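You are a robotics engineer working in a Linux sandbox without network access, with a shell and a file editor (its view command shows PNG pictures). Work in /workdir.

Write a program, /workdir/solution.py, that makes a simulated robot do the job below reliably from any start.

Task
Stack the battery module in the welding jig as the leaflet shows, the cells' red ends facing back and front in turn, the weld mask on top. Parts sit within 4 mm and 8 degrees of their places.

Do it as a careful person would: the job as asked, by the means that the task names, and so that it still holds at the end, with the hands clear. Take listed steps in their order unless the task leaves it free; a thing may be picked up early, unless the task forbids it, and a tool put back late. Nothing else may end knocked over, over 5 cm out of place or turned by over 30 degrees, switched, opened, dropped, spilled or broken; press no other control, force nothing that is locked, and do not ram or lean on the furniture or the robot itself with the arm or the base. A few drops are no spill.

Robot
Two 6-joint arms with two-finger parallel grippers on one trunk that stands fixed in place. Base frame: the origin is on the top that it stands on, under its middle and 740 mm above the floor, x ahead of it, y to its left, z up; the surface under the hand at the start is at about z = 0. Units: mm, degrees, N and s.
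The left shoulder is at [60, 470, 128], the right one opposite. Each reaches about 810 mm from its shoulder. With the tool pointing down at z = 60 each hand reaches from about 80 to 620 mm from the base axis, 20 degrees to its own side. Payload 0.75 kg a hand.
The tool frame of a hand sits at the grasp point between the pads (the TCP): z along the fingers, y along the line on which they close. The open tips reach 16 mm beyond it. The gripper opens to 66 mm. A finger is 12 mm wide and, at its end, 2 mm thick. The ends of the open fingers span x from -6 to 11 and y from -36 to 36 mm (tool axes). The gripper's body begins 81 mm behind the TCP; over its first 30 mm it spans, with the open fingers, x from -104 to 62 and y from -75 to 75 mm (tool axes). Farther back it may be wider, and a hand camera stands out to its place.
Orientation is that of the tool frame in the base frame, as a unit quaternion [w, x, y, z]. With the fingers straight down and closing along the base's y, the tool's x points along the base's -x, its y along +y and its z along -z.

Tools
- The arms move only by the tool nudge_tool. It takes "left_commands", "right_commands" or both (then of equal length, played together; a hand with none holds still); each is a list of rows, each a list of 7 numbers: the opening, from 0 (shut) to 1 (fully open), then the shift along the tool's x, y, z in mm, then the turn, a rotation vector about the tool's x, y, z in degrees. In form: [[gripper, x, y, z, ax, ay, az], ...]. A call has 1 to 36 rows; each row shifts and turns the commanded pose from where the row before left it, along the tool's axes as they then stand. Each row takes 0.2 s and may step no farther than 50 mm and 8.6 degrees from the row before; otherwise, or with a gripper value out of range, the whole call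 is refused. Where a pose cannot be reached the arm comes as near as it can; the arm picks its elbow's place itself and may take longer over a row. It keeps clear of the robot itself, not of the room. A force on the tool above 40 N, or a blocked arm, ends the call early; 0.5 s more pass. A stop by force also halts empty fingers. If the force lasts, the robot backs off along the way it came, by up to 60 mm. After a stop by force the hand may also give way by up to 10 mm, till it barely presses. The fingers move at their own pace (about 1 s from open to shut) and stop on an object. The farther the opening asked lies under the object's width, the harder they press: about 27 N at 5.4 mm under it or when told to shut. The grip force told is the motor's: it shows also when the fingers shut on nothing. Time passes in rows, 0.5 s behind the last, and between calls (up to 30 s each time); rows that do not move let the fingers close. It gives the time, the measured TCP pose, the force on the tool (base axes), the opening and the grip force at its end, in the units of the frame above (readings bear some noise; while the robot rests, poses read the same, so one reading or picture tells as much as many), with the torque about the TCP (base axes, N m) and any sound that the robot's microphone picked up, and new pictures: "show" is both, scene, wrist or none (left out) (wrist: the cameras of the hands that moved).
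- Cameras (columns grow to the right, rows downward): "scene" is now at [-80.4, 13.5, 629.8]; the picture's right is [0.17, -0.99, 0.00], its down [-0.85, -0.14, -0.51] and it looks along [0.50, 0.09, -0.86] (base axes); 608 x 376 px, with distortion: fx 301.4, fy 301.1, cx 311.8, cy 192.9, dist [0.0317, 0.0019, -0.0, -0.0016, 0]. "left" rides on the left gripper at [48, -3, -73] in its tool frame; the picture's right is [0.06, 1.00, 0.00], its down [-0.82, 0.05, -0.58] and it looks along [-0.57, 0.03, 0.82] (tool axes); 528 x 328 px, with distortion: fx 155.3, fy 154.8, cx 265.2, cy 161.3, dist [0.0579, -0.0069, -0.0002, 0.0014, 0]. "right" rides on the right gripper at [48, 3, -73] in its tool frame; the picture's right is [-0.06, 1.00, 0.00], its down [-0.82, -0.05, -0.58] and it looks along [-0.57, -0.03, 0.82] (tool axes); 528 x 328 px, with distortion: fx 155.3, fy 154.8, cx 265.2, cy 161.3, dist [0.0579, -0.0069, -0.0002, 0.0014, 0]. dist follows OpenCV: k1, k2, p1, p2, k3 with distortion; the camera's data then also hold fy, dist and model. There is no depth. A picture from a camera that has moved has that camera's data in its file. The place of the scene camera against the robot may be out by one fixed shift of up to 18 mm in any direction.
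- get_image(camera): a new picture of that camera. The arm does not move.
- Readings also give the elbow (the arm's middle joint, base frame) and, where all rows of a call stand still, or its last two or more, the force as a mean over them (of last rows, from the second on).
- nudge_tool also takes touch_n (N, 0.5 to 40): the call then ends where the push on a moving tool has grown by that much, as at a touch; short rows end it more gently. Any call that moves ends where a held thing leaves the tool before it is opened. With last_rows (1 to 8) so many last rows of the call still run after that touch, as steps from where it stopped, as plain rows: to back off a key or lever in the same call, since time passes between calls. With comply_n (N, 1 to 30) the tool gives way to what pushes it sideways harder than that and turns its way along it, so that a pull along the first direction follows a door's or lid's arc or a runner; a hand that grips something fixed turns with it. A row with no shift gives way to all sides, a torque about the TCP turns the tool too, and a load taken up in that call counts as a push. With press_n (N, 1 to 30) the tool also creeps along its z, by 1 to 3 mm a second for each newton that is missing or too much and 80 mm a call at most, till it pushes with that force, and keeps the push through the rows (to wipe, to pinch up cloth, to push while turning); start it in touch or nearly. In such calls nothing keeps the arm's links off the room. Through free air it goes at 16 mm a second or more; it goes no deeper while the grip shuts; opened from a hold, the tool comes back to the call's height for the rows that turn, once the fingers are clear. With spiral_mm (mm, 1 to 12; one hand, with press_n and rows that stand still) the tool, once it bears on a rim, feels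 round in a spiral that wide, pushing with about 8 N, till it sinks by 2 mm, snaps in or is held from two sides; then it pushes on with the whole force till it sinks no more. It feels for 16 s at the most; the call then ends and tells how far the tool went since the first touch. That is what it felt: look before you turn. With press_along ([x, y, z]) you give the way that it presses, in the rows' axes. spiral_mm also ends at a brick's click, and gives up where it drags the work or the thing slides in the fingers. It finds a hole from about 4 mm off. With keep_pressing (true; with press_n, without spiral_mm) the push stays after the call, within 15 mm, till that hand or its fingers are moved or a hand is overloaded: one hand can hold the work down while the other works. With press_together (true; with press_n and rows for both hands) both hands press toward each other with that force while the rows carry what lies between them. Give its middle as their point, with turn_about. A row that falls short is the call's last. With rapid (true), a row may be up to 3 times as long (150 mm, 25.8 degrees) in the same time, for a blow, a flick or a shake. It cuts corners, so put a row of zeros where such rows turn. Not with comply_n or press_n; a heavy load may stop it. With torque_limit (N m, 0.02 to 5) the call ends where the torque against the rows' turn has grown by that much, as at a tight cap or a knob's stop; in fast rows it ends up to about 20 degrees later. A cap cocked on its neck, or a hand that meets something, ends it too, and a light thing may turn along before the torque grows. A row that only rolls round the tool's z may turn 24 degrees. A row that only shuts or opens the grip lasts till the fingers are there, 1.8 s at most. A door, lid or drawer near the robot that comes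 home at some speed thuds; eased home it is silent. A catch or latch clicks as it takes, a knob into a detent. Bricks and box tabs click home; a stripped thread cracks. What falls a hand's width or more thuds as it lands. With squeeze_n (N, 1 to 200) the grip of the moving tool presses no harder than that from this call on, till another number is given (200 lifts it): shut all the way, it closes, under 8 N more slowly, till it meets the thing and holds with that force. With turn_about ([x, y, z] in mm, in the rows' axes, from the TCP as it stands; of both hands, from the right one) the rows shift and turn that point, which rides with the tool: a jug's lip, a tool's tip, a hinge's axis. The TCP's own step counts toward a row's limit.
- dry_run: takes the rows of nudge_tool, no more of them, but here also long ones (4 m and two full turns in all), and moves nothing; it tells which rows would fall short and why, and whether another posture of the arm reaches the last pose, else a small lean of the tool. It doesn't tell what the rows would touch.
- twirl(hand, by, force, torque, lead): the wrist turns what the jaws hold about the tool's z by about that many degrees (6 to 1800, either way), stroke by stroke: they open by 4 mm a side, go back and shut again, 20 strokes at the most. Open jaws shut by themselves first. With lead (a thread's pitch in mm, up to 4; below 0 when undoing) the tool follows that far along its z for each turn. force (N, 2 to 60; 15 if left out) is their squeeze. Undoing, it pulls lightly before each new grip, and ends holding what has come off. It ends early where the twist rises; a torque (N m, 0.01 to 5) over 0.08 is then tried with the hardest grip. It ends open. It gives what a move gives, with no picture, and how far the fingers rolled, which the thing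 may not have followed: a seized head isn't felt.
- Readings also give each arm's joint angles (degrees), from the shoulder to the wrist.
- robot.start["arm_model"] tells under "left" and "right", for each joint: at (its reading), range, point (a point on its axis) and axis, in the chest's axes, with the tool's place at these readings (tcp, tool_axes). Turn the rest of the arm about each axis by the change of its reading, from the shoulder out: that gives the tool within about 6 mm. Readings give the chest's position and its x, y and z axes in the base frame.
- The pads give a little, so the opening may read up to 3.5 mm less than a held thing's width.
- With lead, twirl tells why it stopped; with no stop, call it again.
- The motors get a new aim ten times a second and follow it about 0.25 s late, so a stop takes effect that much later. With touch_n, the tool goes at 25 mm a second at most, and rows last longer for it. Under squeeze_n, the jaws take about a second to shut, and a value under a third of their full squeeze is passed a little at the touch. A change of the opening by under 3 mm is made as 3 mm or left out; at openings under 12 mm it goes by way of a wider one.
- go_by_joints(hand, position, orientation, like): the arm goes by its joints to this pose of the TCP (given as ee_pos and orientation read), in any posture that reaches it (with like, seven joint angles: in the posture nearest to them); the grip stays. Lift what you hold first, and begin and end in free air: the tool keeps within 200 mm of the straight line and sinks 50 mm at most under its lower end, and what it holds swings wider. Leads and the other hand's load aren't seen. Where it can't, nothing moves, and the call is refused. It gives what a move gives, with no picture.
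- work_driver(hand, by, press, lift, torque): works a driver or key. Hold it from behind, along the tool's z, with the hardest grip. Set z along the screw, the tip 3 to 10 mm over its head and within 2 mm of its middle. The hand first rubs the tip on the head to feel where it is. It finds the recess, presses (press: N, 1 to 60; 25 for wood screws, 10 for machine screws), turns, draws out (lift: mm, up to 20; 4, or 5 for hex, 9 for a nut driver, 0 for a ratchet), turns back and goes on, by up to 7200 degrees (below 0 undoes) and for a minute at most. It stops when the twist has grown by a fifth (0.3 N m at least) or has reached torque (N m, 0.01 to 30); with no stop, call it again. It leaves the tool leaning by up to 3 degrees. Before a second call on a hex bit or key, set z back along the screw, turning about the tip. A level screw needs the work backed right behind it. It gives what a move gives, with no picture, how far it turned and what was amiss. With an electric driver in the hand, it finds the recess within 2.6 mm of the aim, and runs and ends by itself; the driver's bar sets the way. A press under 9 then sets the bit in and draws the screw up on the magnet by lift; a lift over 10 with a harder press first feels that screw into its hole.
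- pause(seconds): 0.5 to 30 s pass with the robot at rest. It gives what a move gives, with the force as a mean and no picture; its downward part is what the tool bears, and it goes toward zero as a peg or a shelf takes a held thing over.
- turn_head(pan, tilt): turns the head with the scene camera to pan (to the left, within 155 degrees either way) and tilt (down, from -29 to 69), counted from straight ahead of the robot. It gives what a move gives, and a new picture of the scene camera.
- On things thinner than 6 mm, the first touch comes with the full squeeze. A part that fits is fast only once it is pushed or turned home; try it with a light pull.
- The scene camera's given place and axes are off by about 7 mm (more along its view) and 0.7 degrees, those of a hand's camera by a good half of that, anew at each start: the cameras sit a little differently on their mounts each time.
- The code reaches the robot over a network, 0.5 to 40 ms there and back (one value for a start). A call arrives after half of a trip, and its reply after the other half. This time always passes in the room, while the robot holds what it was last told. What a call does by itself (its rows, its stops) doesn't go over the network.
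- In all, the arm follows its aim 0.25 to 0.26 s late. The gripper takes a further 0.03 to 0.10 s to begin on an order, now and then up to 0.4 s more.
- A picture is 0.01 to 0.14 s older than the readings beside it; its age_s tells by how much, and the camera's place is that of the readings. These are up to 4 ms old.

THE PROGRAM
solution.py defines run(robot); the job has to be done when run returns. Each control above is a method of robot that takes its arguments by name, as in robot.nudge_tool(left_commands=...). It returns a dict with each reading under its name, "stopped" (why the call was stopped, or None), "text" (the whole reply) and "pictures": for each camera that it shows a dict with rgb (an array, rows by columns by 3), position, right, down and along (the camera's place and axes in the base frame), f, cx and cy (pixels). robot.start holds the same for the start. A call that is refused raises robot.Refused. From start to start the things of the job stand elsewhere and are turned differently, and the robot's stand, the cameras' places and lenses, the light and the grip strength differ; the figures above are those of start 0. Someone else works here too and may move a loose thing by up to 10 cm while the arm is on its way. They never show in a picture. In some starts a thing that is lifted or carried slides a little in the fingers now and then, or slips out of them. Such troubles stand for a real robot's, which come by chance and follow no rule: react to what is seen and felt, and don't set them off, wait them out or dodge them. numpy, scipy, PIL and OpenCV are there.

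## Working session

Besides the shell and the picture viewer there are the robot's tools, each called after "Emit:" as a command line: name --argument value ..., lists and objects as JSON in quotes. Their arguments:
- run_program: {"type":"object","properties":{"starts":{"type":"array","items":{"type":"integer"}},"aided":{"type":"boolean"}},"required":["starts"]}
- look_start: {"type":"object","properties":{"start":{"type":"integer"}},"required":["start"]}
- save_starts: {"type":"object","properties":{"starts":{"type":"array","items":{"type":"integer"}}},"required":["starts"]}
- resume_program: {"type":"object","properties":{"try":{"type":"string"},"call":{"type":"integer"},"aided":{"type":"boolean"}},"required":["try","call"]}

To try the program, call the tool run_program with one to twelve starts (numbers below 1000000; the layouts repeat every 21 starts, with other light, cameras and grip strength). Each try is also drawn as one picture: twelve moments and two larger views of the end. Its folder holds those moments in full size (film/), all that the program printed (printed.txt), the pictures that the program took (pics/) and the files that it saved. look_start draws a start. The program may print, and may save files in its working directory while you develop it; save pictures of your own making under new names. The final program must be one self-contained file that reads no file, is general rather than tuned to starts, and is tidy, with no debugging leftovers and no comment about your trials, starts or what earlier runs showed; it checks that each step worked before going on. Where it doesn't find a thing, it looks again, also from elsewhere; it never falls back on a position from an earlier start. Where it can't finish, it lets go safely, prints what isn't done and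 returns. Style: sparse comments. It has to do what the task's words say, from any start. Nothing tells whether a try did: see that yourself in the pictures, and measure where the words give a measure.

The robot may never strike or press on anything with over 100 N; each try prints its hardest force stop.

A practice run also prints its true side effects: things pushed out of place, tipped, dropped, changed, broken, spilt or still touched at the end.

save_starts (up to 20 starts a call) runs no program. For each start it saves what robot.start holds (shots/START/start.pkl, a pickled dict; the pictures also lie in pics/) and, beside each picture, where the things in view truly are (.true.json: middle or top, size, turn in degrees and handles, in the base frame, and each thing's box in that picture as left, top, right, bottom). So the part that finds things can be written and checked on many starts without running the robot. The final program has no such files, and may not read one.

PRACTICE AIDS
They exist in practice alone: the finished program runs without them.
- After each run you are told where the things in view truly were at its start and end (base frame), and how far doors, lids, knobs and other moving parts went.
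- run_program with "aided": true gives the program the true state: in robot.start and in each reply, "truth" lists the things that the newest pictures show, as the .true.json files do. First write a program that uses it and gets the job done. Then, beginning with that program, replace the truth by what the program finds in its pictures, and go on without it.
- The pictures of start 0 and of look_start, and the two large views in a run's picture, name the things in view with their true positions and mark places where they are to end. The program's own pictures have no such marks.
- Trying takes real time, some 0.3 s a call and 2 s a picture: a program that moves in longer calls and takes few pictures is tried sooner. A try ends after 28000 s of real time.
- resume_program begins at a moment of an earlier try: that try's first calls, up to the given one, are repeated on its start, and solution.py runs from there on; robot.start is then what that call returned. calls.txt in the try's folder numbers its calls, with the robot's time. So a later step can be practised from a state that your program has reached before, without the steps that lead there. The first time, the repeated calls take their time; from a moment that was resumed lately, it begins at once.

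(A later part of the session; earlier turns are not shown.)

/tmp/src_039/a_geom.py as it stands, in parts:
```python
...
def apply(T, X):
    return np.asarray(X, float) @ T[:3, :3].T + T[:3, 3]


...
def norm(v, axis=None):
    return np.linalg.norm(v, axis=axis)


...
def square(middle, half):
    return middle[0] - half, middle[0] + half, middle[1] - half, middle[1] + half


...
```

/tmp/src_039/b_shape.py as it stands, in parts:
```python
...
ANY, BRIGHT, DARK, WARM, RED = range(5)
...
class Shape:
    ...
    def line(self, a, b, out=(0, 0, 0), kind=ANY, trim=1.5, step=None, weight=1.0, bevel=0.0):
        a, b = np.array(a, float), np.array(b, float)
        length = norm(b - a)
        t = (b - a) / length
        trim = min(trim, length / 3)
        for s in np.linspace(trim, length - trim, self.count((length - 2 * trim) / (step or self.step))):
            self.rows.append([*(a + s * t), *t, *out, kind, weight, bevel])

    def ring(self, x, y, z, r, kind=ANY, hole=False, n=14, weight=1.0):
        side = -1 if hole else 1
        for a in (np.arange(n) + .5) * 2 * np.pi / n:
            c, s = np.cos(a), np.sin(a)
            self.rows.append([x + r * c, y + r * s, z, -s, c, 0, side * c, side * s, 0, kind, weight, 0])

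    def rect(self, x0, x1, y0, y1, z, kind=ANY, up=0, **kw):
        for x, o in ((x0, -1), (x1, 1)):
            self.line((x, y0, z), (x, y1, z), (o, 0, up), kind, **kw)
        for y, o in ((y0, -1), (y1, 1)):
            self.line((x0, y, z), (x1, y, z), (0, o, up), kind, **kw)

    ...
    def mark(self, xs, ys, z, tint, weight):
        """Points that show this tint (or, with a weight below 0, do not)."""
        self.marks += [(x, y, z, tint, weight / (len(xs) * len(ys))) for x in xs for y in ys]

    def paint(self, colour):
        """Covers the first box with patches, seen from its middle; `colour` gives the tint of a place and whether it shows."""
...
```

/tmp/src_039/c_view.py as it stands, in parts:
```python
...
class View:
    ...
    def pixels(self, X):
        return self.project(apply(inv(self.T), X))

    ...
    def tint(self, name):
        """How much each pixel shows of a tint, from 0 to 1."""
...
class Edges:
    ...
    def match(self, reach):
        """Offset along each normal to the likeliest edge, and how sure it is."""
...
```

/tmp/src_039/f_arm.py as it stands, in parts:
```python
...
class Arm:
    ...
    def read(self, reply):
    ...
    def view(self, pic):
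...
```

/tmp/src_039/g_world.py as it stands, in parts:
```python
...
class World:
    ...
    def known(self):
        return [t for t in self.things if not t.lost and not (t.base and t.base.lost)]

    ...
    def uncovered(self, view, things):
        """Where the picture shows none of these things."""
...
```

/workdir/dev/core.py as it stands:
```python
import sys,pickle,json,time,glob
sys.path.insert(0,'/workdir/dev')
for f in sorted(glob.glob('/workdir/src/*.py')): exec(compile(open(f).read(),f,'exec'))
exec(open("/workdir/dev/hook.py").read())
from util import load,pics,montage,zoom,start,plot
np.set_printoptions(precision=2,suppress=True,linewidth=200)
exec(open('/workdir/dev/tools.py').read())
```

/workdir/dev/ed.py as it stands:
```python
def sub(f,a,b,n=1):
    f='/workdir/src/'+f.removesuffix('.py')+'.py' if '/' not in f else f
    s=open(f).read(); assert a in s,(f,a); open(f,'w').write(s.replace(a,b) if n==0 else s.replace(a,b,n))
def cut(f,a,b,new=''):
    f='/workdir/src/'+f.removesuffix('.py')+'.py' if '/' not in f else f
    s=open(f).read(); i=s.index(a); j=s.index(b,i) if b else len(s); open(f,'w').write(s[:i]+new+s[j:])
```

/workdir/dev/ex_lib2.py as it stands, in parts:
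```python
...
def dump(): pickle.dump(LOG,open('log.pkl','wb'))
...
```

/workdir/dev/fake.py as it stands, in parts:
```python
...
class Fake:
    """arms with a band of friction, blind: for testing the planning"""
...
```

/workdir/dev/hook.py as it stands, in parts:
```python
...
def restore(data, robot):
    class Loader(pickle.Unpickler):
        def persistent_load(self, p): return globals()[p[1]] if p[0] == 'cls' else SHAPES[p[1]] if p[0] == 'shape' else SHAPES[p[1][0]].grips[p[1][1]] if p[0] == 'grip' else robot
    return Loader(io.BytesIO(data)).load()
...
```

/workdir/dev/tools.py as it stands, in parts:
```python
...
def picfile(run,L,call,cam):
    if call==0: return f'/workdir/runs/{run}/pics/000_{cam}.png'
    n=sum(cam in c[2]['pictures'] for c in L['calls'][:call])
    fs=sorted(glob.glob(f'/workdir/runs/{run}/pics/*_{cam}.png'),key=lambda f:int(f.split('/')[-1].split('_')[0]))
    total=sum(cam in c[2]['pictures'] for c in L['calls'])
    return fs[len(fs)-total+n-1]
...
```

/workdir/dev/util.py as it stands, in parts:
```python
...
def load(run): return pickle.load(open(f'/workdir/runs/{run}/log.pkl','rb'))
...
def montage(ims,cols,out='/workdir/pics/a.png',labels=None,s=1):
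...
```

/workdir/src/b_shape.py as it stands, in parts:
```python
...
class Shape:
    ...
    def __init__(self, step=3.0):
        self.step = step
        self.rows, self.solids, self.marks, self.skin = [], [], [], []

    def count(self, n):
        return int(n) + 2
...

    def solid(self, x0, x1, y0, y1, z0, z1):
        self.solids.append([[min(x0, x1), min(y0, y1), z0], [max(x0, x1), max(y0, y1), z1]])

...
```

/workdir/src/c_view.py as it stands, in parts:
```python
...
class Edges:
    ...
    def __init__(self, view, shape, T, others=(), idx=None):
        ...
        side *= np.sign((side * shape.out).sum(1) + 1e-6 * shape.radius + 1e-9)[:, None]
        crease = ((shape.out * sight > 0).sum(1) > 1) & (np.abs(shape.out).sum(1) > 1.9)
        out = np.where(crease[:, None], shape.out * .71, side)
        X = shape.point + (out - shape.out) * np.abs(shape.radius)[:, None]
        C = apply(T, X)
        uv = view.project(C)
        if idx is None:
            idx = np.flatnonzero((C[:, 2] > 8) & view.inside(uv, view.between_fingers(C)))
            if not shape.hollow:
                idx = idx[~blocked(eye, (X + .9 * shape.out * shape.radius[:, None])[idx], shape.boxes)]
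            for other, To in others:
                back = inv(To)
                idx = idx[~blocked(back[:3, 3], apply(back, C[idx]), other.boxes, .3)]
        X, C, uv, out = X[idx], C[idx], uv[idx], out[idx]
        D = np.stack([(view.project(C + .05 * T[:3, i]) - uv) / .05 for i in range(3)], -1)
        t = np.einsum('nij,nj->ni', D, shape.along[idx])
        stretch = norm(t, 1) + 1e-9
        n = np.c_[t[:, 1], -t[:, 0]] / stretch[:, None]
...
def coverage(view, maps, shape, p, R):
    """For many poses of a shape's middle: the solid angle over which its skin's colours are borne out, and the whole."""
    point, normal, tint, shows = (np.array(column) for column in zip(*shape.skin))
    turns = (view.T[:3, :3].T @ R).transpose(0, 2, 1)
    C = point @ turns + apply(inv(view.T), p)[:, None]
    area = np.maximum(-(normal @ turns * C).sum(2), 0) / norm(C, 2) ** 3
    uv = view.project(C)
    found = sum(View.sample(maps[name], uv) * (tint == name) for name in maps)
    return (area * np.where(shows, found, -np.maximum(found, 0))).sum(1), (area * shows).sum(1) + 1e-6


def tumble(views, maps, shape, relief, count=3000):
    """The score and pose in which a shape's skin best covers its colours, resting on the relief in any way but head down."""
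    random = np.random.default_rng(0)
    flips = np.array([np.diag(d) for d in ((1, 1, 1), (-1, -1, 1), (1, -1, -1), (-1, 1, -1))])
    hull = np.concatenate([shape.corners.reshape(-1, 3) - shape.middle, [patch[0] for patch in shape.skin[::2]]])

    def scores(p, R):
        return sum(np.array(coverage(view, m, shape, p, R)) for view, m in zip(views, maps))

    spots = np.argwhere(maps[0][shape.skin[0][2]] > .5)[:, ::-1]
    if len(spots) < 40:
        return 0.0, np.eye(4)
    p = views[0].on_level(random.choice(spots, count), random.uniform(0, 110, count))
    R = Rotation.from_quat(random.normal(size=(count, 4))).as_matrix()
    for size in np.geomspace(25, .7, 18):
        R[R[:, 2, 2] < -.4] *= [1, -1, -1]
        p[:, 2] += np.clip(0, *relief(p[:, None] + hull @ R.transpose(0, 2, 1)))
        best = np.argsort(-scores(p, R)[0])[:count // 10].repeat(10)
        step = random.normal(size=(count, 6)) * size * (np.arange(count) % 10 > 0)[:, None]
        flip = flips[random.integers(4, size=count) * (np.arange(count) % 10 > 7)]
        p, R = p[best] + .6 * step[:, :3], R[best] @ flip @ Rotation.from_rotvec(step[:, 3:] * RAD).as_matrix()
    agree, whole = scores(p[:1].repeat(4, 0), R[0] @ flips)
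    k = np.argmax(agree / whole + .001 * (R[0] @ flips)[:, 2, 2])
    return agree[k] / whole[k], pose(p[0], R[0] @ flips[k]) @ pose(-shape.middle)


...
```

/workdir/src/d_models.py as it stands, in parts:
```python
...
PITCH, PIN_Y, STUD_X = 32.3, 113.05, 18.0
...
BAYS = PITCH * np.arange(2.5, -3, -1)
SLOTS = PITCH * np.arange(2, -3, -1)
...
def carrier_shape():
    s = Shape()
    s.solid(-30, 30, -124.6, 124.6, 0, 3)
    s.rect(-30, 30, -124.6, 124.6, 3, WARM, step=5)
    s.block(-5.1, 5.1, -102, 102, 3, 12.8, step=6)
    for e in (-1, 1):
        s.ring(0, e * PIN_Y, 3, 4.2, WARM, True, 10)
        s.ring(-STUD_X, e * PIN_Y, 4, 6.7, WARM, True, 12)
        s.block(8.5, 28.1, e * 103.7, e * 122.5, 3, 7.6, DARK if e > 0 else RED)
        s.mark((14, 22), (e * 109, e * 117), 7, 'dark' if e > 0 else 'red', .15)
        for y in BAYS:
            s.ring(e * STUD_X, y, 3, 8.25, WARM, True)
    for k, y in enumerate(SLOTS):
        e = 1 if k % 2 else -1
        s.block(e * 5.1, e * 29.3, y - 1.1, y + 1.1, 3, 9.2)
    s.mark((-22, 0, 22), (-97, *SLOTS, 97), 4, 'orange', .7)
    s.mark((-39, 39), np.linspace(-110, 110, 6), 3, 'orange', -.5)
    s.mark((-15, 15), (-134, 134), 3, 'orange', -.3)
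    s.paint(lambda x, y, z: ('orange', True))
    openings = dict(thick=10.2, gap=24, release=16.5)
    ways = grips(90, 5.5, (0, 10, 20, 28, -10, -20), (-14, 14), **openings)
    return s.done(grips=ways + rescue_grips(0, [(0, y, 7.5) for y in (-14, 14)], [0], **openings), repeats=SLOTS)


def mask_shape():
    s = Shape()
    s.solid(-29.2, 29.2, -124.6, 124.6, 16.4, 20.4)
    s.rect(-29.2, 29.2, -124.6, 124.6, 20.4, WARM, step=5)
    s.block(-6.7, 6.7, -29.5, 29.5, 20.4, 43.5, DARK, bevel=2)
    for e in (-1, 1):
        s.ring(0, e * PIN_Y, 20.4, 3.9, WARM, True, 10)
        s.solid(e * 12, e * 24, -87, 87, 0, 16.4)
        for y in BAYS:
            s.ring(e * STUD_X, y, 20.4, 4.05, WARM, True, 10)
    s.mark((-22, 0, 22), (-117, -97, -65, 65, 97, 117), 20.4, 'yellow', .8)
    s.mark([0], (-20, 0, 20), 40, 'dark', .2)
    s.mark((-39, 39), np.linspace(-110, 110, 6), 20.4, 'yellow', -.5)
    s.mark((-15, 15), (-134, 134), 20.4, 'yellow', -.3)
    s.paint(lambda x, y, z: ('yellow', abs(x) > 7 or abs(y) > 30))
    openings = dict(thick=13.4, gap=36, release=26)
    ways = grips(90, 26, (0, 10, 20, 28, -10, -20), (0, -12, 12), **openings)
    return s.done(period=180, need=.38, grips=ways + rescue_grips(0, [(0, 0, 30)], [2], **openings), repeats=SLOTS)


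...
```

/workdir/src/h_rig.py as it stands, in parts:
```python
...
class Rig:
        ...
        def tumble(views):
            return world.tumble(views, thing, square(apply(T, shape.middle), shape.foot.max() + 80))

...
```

```bash
cd /workdir/dev; cat > drops.py <<'EOF'
from core import *
import fake,re;from fake import Fake
def drops(runs):
    out=[]
    for r in runs:
        N=open(f'/workdir/runs/{r}/notes.txt').read().splitlines();kind=None;cur=None
        for l in N:
            if not l[:1].isdigit(): continue
            c=int(l.split()[0]);m=re.match(r'\d+ carry (black link|red link|\w+)',l)
            if m: kind=m[1]
            if cur and (' width ' in l or ' shove ' in l or 'FAILED' in l): cur[3]=c;out.append(tuple(cur));cur=None
            if kind in('carrier','mask') and 'TROUBLE' in l and ('dropped' in l or 'left the tool' in l or 'slipped' in l): cur=[r,kind,c,9999]
        if cur: out.append(tuple(cur))
    return out
def scene(run,kind,a,b,limit=99):
    L=load(run);c=max(k for k in L['states'] if k<=a);fake.start=lambda i:L['start'];job=restore(L['states'][c],Fake(0));w=job.world
    t=next(t for t in w.things if t.kind==kind and not t.done);t.lost=True;t.handled=True;t.haunts=[];vs=[]
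    for call in range(a,min(b,len(L['calls']))+1):
        cam=list(L['calls'][call-1][2]['pictures'])
        if not cam or cam[0]=='scene': continue
        A=[x for x in L['arms'] if x['call']==call and x['hand']==cam[0]]
        if not A: continue
        arm=w.arms[cam[0]=='right'];arm.q=A[-1]['q'];arm.width=L['calls'][call-1][2][cam[0]+'_gripper_width']
        p=dict(L['calls'][call-1][2]['pictures'][cam[0]]);p['rgb']=cv2.imread(picfile(run,L,call,cam[0]))[:,:,::-1];v=arm.view(p);v.call=call;vs.append(v)
        if len(vs)>=limit: break
    return job,t,vs
RUNS=[f'040_start{i}' for i in range(110,122)]+['039_start105','039_start99']
if __name__=='__main__':
    D=drops(RUNS)
    for i,d in enumerate(D): print(i,d)
    ims=[];lab=[]
    for i in map(int,sys.argv[1:]):
        job,t,vs=scene(*D[i],limit=4)
        for v in vs: ims.append(np.clip(v.rgb,0,255).astype('uint8')[:230,64:464]);lab.append(f'{i} {v.call}')
    if ims: montage(ims,4,labels=lab)
EOF
python drops.py
```

```text
0 ('040_start110', 'carrier', 646, 680)
1 ('040_start110', 'carrier', 687, 777)
2 ('040_start110', 'mask', 1005, 1047)
3 ('040_start110', 'mask', 1053, 1449)
4 ('040_start111', 'carrier', 654, 1176)
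5 ('040_start111', 'mask', 1226, 1284)
6 ('040_start111', 'mask', 1289, 1358)
7 ('040_start111', 'mask', 1367, 1401)
8 ('040_start112', 'carrier', 625, 751)
9 ('040_start112', 'mask', 1095, 1441)
10 ('040_start113', 'carrier', 650, 661)
11 ('040_start113', 'carrier', 835, 854)
12 ('040_start113', 'mask', 1181, 1211)
13 ('040_start114', 'carrier', 684, 754)
14 ('040_start114', 'carrier', 759, 795)
15 ('040_start114', 'carrier', 868, 901)
16 ('040_start114', 'mask', 1359, 1562)
17 ('040_start115', 'carrier', 771, 996)
18 ('040_start115', 'mask', 1084, 1425)
19 ('040_start116', 'carrier', 896, 943)
20 ('040_start116', 'carrier', 954, 1004)
21 ('040_start116', 'mask', 1411, 1432)
22 ('040_start116', 'mask', 1441, 1526)
23 ('040_start116', 'mask', 1531, 1636)
24 ('040_start117', 'carrier', 720, 1047)
25 ('040_start117', 'mask', 1098, 1156)
26 ('040_start117', 'mask', 1169, 1223)
27 ('040_start117', 'mask', 1239, 1517)
28 ('040_start118', 'carrier', 665, 749)
29 ('040_start118', 'carrier', 754, 830)
30 ('040_start118', 'mask', 1298, 1630)
31 ('040_start119', 'carrier', 703, 868)
32 ('040_start119', 'carrier', 894, 952)
33 ('040_start119', 'mask', 1328, 1907)
34 ('040_start120', 'carrier', 792, 865)
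35 ('040_start120', 'carrier', 888, 933)
36 ('040_start120', 'mask', 1316, 1348)
37 ('040_start120', 'mask', 1353, 1386)
38 ('040_start120', 'mask', 1391, 1498)
39 ('040_start121', 'carrier', 620, 694)
40 ('040_start121', 'carrier', 707, 746)
41 ('040_start121', 'mask', 1333, 1369)
42 ('040_start121', 'mask', 1374, 1413)
43 ('040_start121', 'mask', 1419, 1461)
44 ('039_start105', 'mask', 1228, 1256)
45 ('039_start105', 'mask', 1259, 9999)
46 ('039_start99', 'mask', 1146, 1192)
```

```bash
cd /workdir/dev; python drops.py 8 33 45 3 9 > /dev/null
```

```text
(no output)
```

View /workdir/pics/a.png

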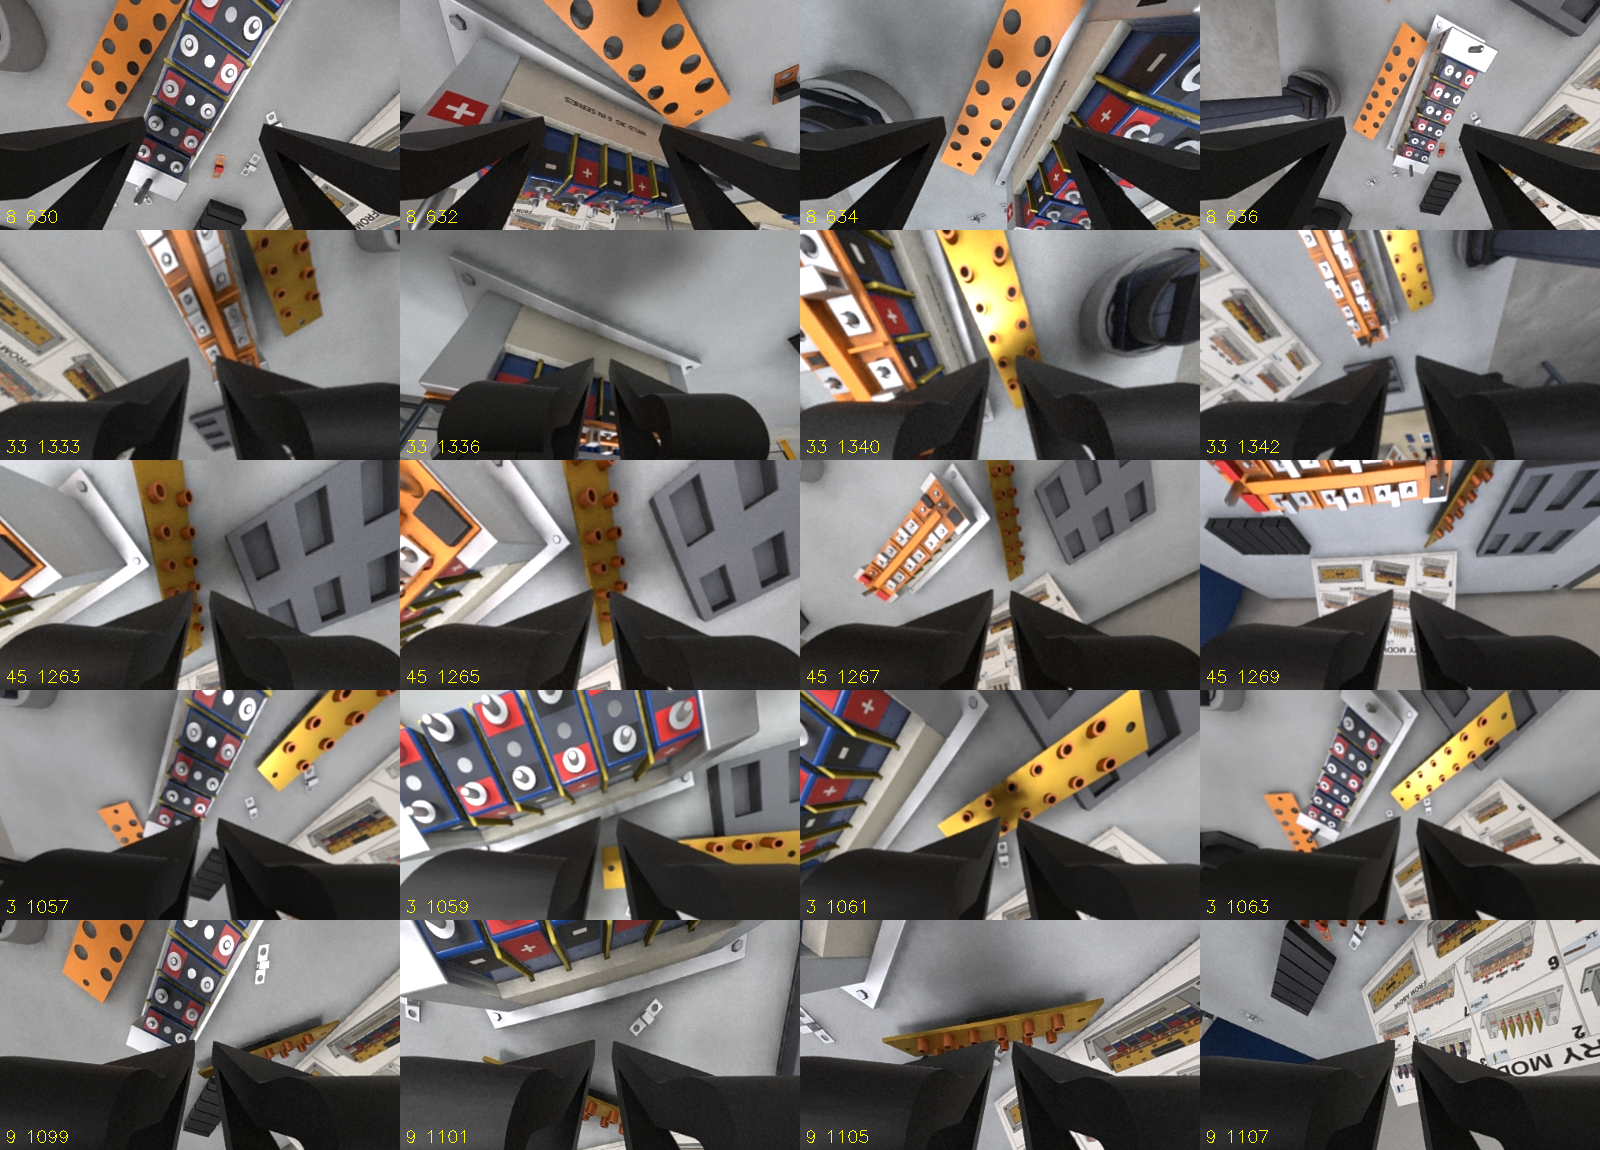

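```bash
cd /workdir/dev; cat > /tmp/e.py <<'EOF'
from ed import *
sub('b_shape', """        self.rows, self.solids, self.marks, self.skin = [], [], [], []
""", """        self.rows, self.solids, self.marks, self.skin = [], [], [], []
        self.under = np.inf
""")
sub('b_shape', """    def solid(self, x0""", """    def underside(self):
        \"\"\"The edges that follow show only from below, on a part that may come to lie upside down.\"\"\"
        self.under = len(self.rows)

    def solid(self, x0""")
sub('c_view', """            if not shape.hollow:
""", """            idx = idx[(idx < shape.under) | (eye[2] < X[idx, 2])]
            if not shape.hollow:
""")
sub('d_models', """    s.mark((-22, 0, 22), (-97, *SLOTS, 97), 4, 'orange', .7)
""", """    s.underside()
    s.rect(-30, 30, -124.6, 124.6, 0, WARM, step=5)
    for x, y, r in [(0, e * PIN_Y, 4.2) for e in (-1, 1)] + [(e * STUD_X, y, 8.25) for e in (-1, 1) for y in BAYS]:
        s.ring(x, y, 0, r, WARM, True)
    s.mark((-22, 0, 22), (-97, *SLOTS, 97), 4, 'orange', .7)
""")
sub('d_models', """    s.mark((-22, 0, 22), (-117, -97, -65, 65, 97, 117), 20.4, 'yellow', .8)
""", """    s.underside()
    s.rect(-29.2, 29.2, -124.6, 124.6, 16.4, WARM, step=5)
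    for e in (-1, 1):
        s.ring(0, e * PIN_Y, 16.4, 3.9, WARM, True, 10)
        for y in BAYS:
            s.ring(e * STUD_X, y, 0, 4.05, WARM, True, 10)
    s.mark((-22, 0, 22), (-117, -97, -65, 65, 97, 117), 20.4, 'yellow', .8)
""")
sub('d_models', "s.paint(lambda x, y, z: ('yellow', abs(x) > 7 or abs(y) > 30))", "s.paint(lambda x, y, z: ('yellow', abs(x) > 7 or abs(y) > 30 or z < 20))")
sub('c_view', "area = np.maximum(-(normal @ turns * C).sum(2), 0) / norm(C, 2) ** 3", "area = np.maximum(-(normal @ turns * C).sum(2), 0) / np.maximum(norm(C, 2), 180) ** 3")
sub('c_view', """        R[R[:, 2, 2] < -.4] *= [1, -1, -1]
""", """        R[(R[:, 2, 2] < -.4) & (shape.under == np.inf)] *= [1, -1, -1]
""")
EOF
PYTHONPATH=. python /tmp/e.py
cat > t_long.py <<'EOF'
from drops import *
import os
def dataset():
    if os.path.exists('/tmp/long.pkl'): return pickle.load(open('/tmp/long.pkl','rb'))
    out=[]
    for d in drops(RUNS):
        job,t,vs=scene(*d,limit=12);name=t.shape.skin[0][2];use=[]
        for v in vs:
            own=job.world.uncovered(v,[x for x in job.world.known() if x.kind in('stand','leaflet','jig')])
            if (v.tint(name)*own>.5).sum()>900 and v.T[2,3]>150 and all(norm(v.T[:3,3]-u.T[:3,3])>60 for u in use): use.append(v)
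        out.append((d,[v.call for v in use[:3]]))
    pickle.dump(out,open('/tmp/long.pkl','wb'));return out
def box(im,v,T,shape,c):
    X=v.pixels(apply(T,shape.corners[0])).round().astype(int)
    for a in range(8):
        for bit in(1,2,4):
            if not a&bit: cv2.line(im,tuple(X[a].tolist()),tuple(X[a|bit].tolist()),c,1)
def get(i):
    d,calls=dataset()[i]
    if not calls: return None,None,[]
    job,t,vs=scene(*d[:3],max(calls));return job,t,[v for v in vs if v.call in calls]
if __name__=='__main__':
    ims=[];lab=[]
    for i in map(int,sys.argv[1:]) if sys.argv[1:] else range(len(dataset())):
        job,t,vs=get(i)
        if not vs: print(i,'no views');continue
        w=job.world;t0=time.time();s1,T1=w.tumble(vs[:1],t);s,T=w.tumble(vs,t,square(apply(T1,t.shape.middle),205))
        print(i,t.kind,len(vs),f'{s1:.2f}',apply(T1,t.shape.middle).round(),f'{s:.2f}',apply(T,t.shape.middle).round(),T[2,:3],f'{time.time()-t0:.1f}s')
        for v in vs+[vs[0]]*(3-len(vs)):
            im=np.clip(v.rgb,0,255).astype('uint8').copy();box(im,v,T,t.shape,(0,255,0));ims.append(cv2.resize(im[:210,114:414],None,fx=.9,fy=.9));lab.append(i)
    montage(ims[:48],6,labels=lab)
EOF
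time python t_long.py
```

```text
0 carrier 3 0.57 [ 129. -186.   29.] 0.46 [ 131. -218.   12.] [ 0.02 -0.07  1.  ] 4.5s
1 carrier 3 0.74 [ 205. -242.   34.] 0.61 [ 199. -242.   14.] [ 0.14 -0.02  0.99] 4.2s
2 mask 3 0.66 [302. 288.  55.] 0.70 [302. 292.  47.] [-0.02  0.06  1.  ] 4.0s
3 mask 3 0.40 [366. 146.  58.] 0.35 [382. 143.  33.] [ 0.22  0.   -0.98] 4.0s
4 carrier 3 0.09 [106.  -0. 121.] 0.06 [ 72. -37. 114.] [0.47 0.79 0.38] 4.1s
5 mask 3 0.52 [332. 111.  62.] 0.67 [333. 109.  46.] [-0.03 -0.15  0.99] 4.2s
6 mask 3 0.59 [330. 113.  59.] 0.70 [328. 117.  39.] [0.01 0.14 0.99] 4.2s
7 mask 3 0.67 [409. 107.  53.] 0.73 [412. 116.  35.] [0.05 0.18 0.98] 4.2s
8 carrier 3 0.58 [160.  77.  40.] 0.60 [145.  59.  21.] [0.09 0.09 0.99] 4.3s
9 mask 3 0.26 [457.  81.  72.] 0.04 [546.  86. 129.] [-0.45 -0.82  0.36] 4.2s
10 carrier 3 0.67 [ 231. -118.   30.] 0.57 [ 244. -116.   26.] [0.47 0.04 0.88] 4.4s
11 carrier 3 0.63 [ 190. -192.   33.] 0.64 [ 189. -193.    5.] [-0.08  0.01  1.  ] 4.5s
12 mask 2 0.42 [259. 115. 143.] 0.40 [257.  87. 143.] [-0.05 -0.13 -0.99] 3.3s
13 carrier 3 0.57 [ 320. -432.   34.] 0.41 [ 331. -441.   18.] [ 0.16 -0.1   0.98] 4.6s
14 carrier 3 0.56 [ 323. -432.   34.] 0.48 [ 331. -437.    8.] [-0.15  0.01  0.99] 4.8s
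15 carrier 3 0.68 [ 320. -413.   42.] 0.55 [ 317. -417.   27.] [ 0.44 -0.    0.9 ] 4.7s
16 mask 3 0.37 [161.  44. 129.] 0.44 [173.  48. 125.] [-0.07 -0.38 -0.92] 4.9s
17 carrier 3 0.65 [ 197. -221.   23.] 0.50 [ 198. -221.   22.] [-0.23 -0.1   0.97] 4.7s
18 mask 3 0.06 [242. -67. 140.] 0.20 [ 88. 148.  24.] [ 0.69 -0.02 -0.72] 4.5s
19 carrier 3 0.65 [ 264. -476.   22.] 0.59 [ 261. -464.    2.] [0.01 0.   1.  ] 4.7s
20 carrier 3 0.73 [ 327. -338.   45.] 0.69 [ 339. -347.   45.] [0.2  0.04 0.98] 5.1s
21 mask 3 0.72 [104. 169.  37.] 0.82 [101. 172.  23.] [ 0.   -0.02  1.  ] 4.7s
22 mask 3 0.65 [116. 162.  35.] 0.66 [114. 163.  20.] [ 0.01 -0.    1.  ] 5.0s
23 mask 3 0.65 [133. 107.  31.] 0.62 [131. 104.  24.] [0.03 0.03 1.  ] 4.6s
24 carrier 3 0.57 [157. -39.  73.] 0.55 [161. -38.  72.] [ 0.01 -0.4   0.91] 4.7s
25 mask 3 0.84 [159. 259.  37.] 0.71 [159. 261.  20.] [ 0.05 -0.    1.  ] 4.4s
26 mask 3 0.66 [241. -69. 117.] 0.53 [250. -38. 130.] [0.16 0.03 0.99] 4.6s
27 mask 3 0.62 [89. -1. 51.] 0.59 [89. -3. 56.] [ 0.38 -0.29  0.88] 4.9s
28 carrier 3 0.64 [ 116. -177.   21.] 0.57 [  96. -169.   19.] [0.17 0.05 0.98] 5.0s
29 carrier 3 0.65 [  89. -168.   21.] 0.57 [ 101. -176.    3.] [-0.04 -0.    1.  ] 5.2s
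30 mask 3 0.13 [286. 112. 143.] 0.13 [316. 141.  60.] [-0.06 -0.02 -1.  ] 4.9s
31 carrier 3 0.65 [397. -14.  24.] 0.54 [404. -11.  13.] [ 0.15 -0.    0.99] 4.9s
32 carrier 3 0.54 [386.  47.  27.] 0.41 [386.  47.  25.] [ 0.21 -0.14  0.97] 4.9s
33 mask 3 0.19 [154. -47.  36.] 0.26 [145. -20.  41.] [ 0.16  0.25 -0.95] 4.9s
34 carrier 3 0.53 [ 247. -323.   35.] 0.52 [ 248. -336.    8.] [ 0.17 -0.01  0.99] 5.0s
35 carrier 3 0.65 [ 227. -332.   25.] 0.53 [ 220. -332.    9.] [0.09 0.03 1.  ] 4.8s
36 mask 3 0.48 [107. 191.  44.] 0.65 [108. 188.  20.] [-0.02  0.01  1.  ] 4.5s
37 mask 3 0.45 [110. 188.  41.] 0.62 [109. 190.  20.] [-0.    0.02  1.  ] 4.6s
38 mask 3 0.88 [90. 79. 29.] 0.49 [90. 79. 26.] [-0.11 -0.03  0.99] 4.3s
39 carrier 3 0.69 [304. -46.  99.] 0.42 [289. -64.  99.] [-0.08  0.47  0.88] 4.3s
40 carrier 3 0.18 [279. -53. 108.] 0.49 [286. -58. 113.] [0.1  0.32 0.94] 4.7s
41 mask 3 0.58 [ 85. 213.  38.] 0.67 [ 84. 217.  27.] [ 0.09 -0.04  0.99] 4.4s
42 mask 3 0.48 [ 83. 216.  42.] 0.58 [ 85. 210.  30.] [-0.03 -0.1   0.99] 4.7s
43 mask 3 0.36 [100. 223.  46.] 0.55 [101. 229.  32.] [-0.11  0.09  0.99] 4.6s
44 mask 3 0.60 [327. 284.  42.] 0.69 [325. 290.  21.] [-0.01 -0.    1.  ] 4.4s
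45 mask 3 0.10 [344. 242.  40.] 0.06 [185. 328.  67.] [ 0.8  -0.33  0.49] 4.6s
46 mask 3 0.56 [ 95. 191.  40.] 0.69 [ 93. 188.  19.] [ 0.01 -0.    1.  ] 4.7s
real	3m58.193s
user	4m29.860s
sys	0m4.213s
```

```bash
cd /workdir/dev; cat > t_map.py <<'EOF'
from t_long import *
ims=[];lab=[]
for i in map(int,sys.argv[1:]):
    job,t,vs=get(i);w=job.world;s,T=w.tumble(vs,t)
    for v,m in zip(vs,w.maps):
        b=m[t.shape.skin[0][2]];im=np.clip(v.rgb,0,255).astype('uint8').copy();box(im,v,T,t.shape,(0,255,0))
        ims+=[cv2.resize(x[:210,114:414],None,fx=.9,fy=.9) for x in (im,np.repeat(np.clip(128+127*b,0,255).astype('uint8')[...,None],3,2))];lab+=[i,'']
montage(ims,6,labels=lab)
EOF
python t_map.py 4 9 18 30 33 45
```

```text
(no output)
```

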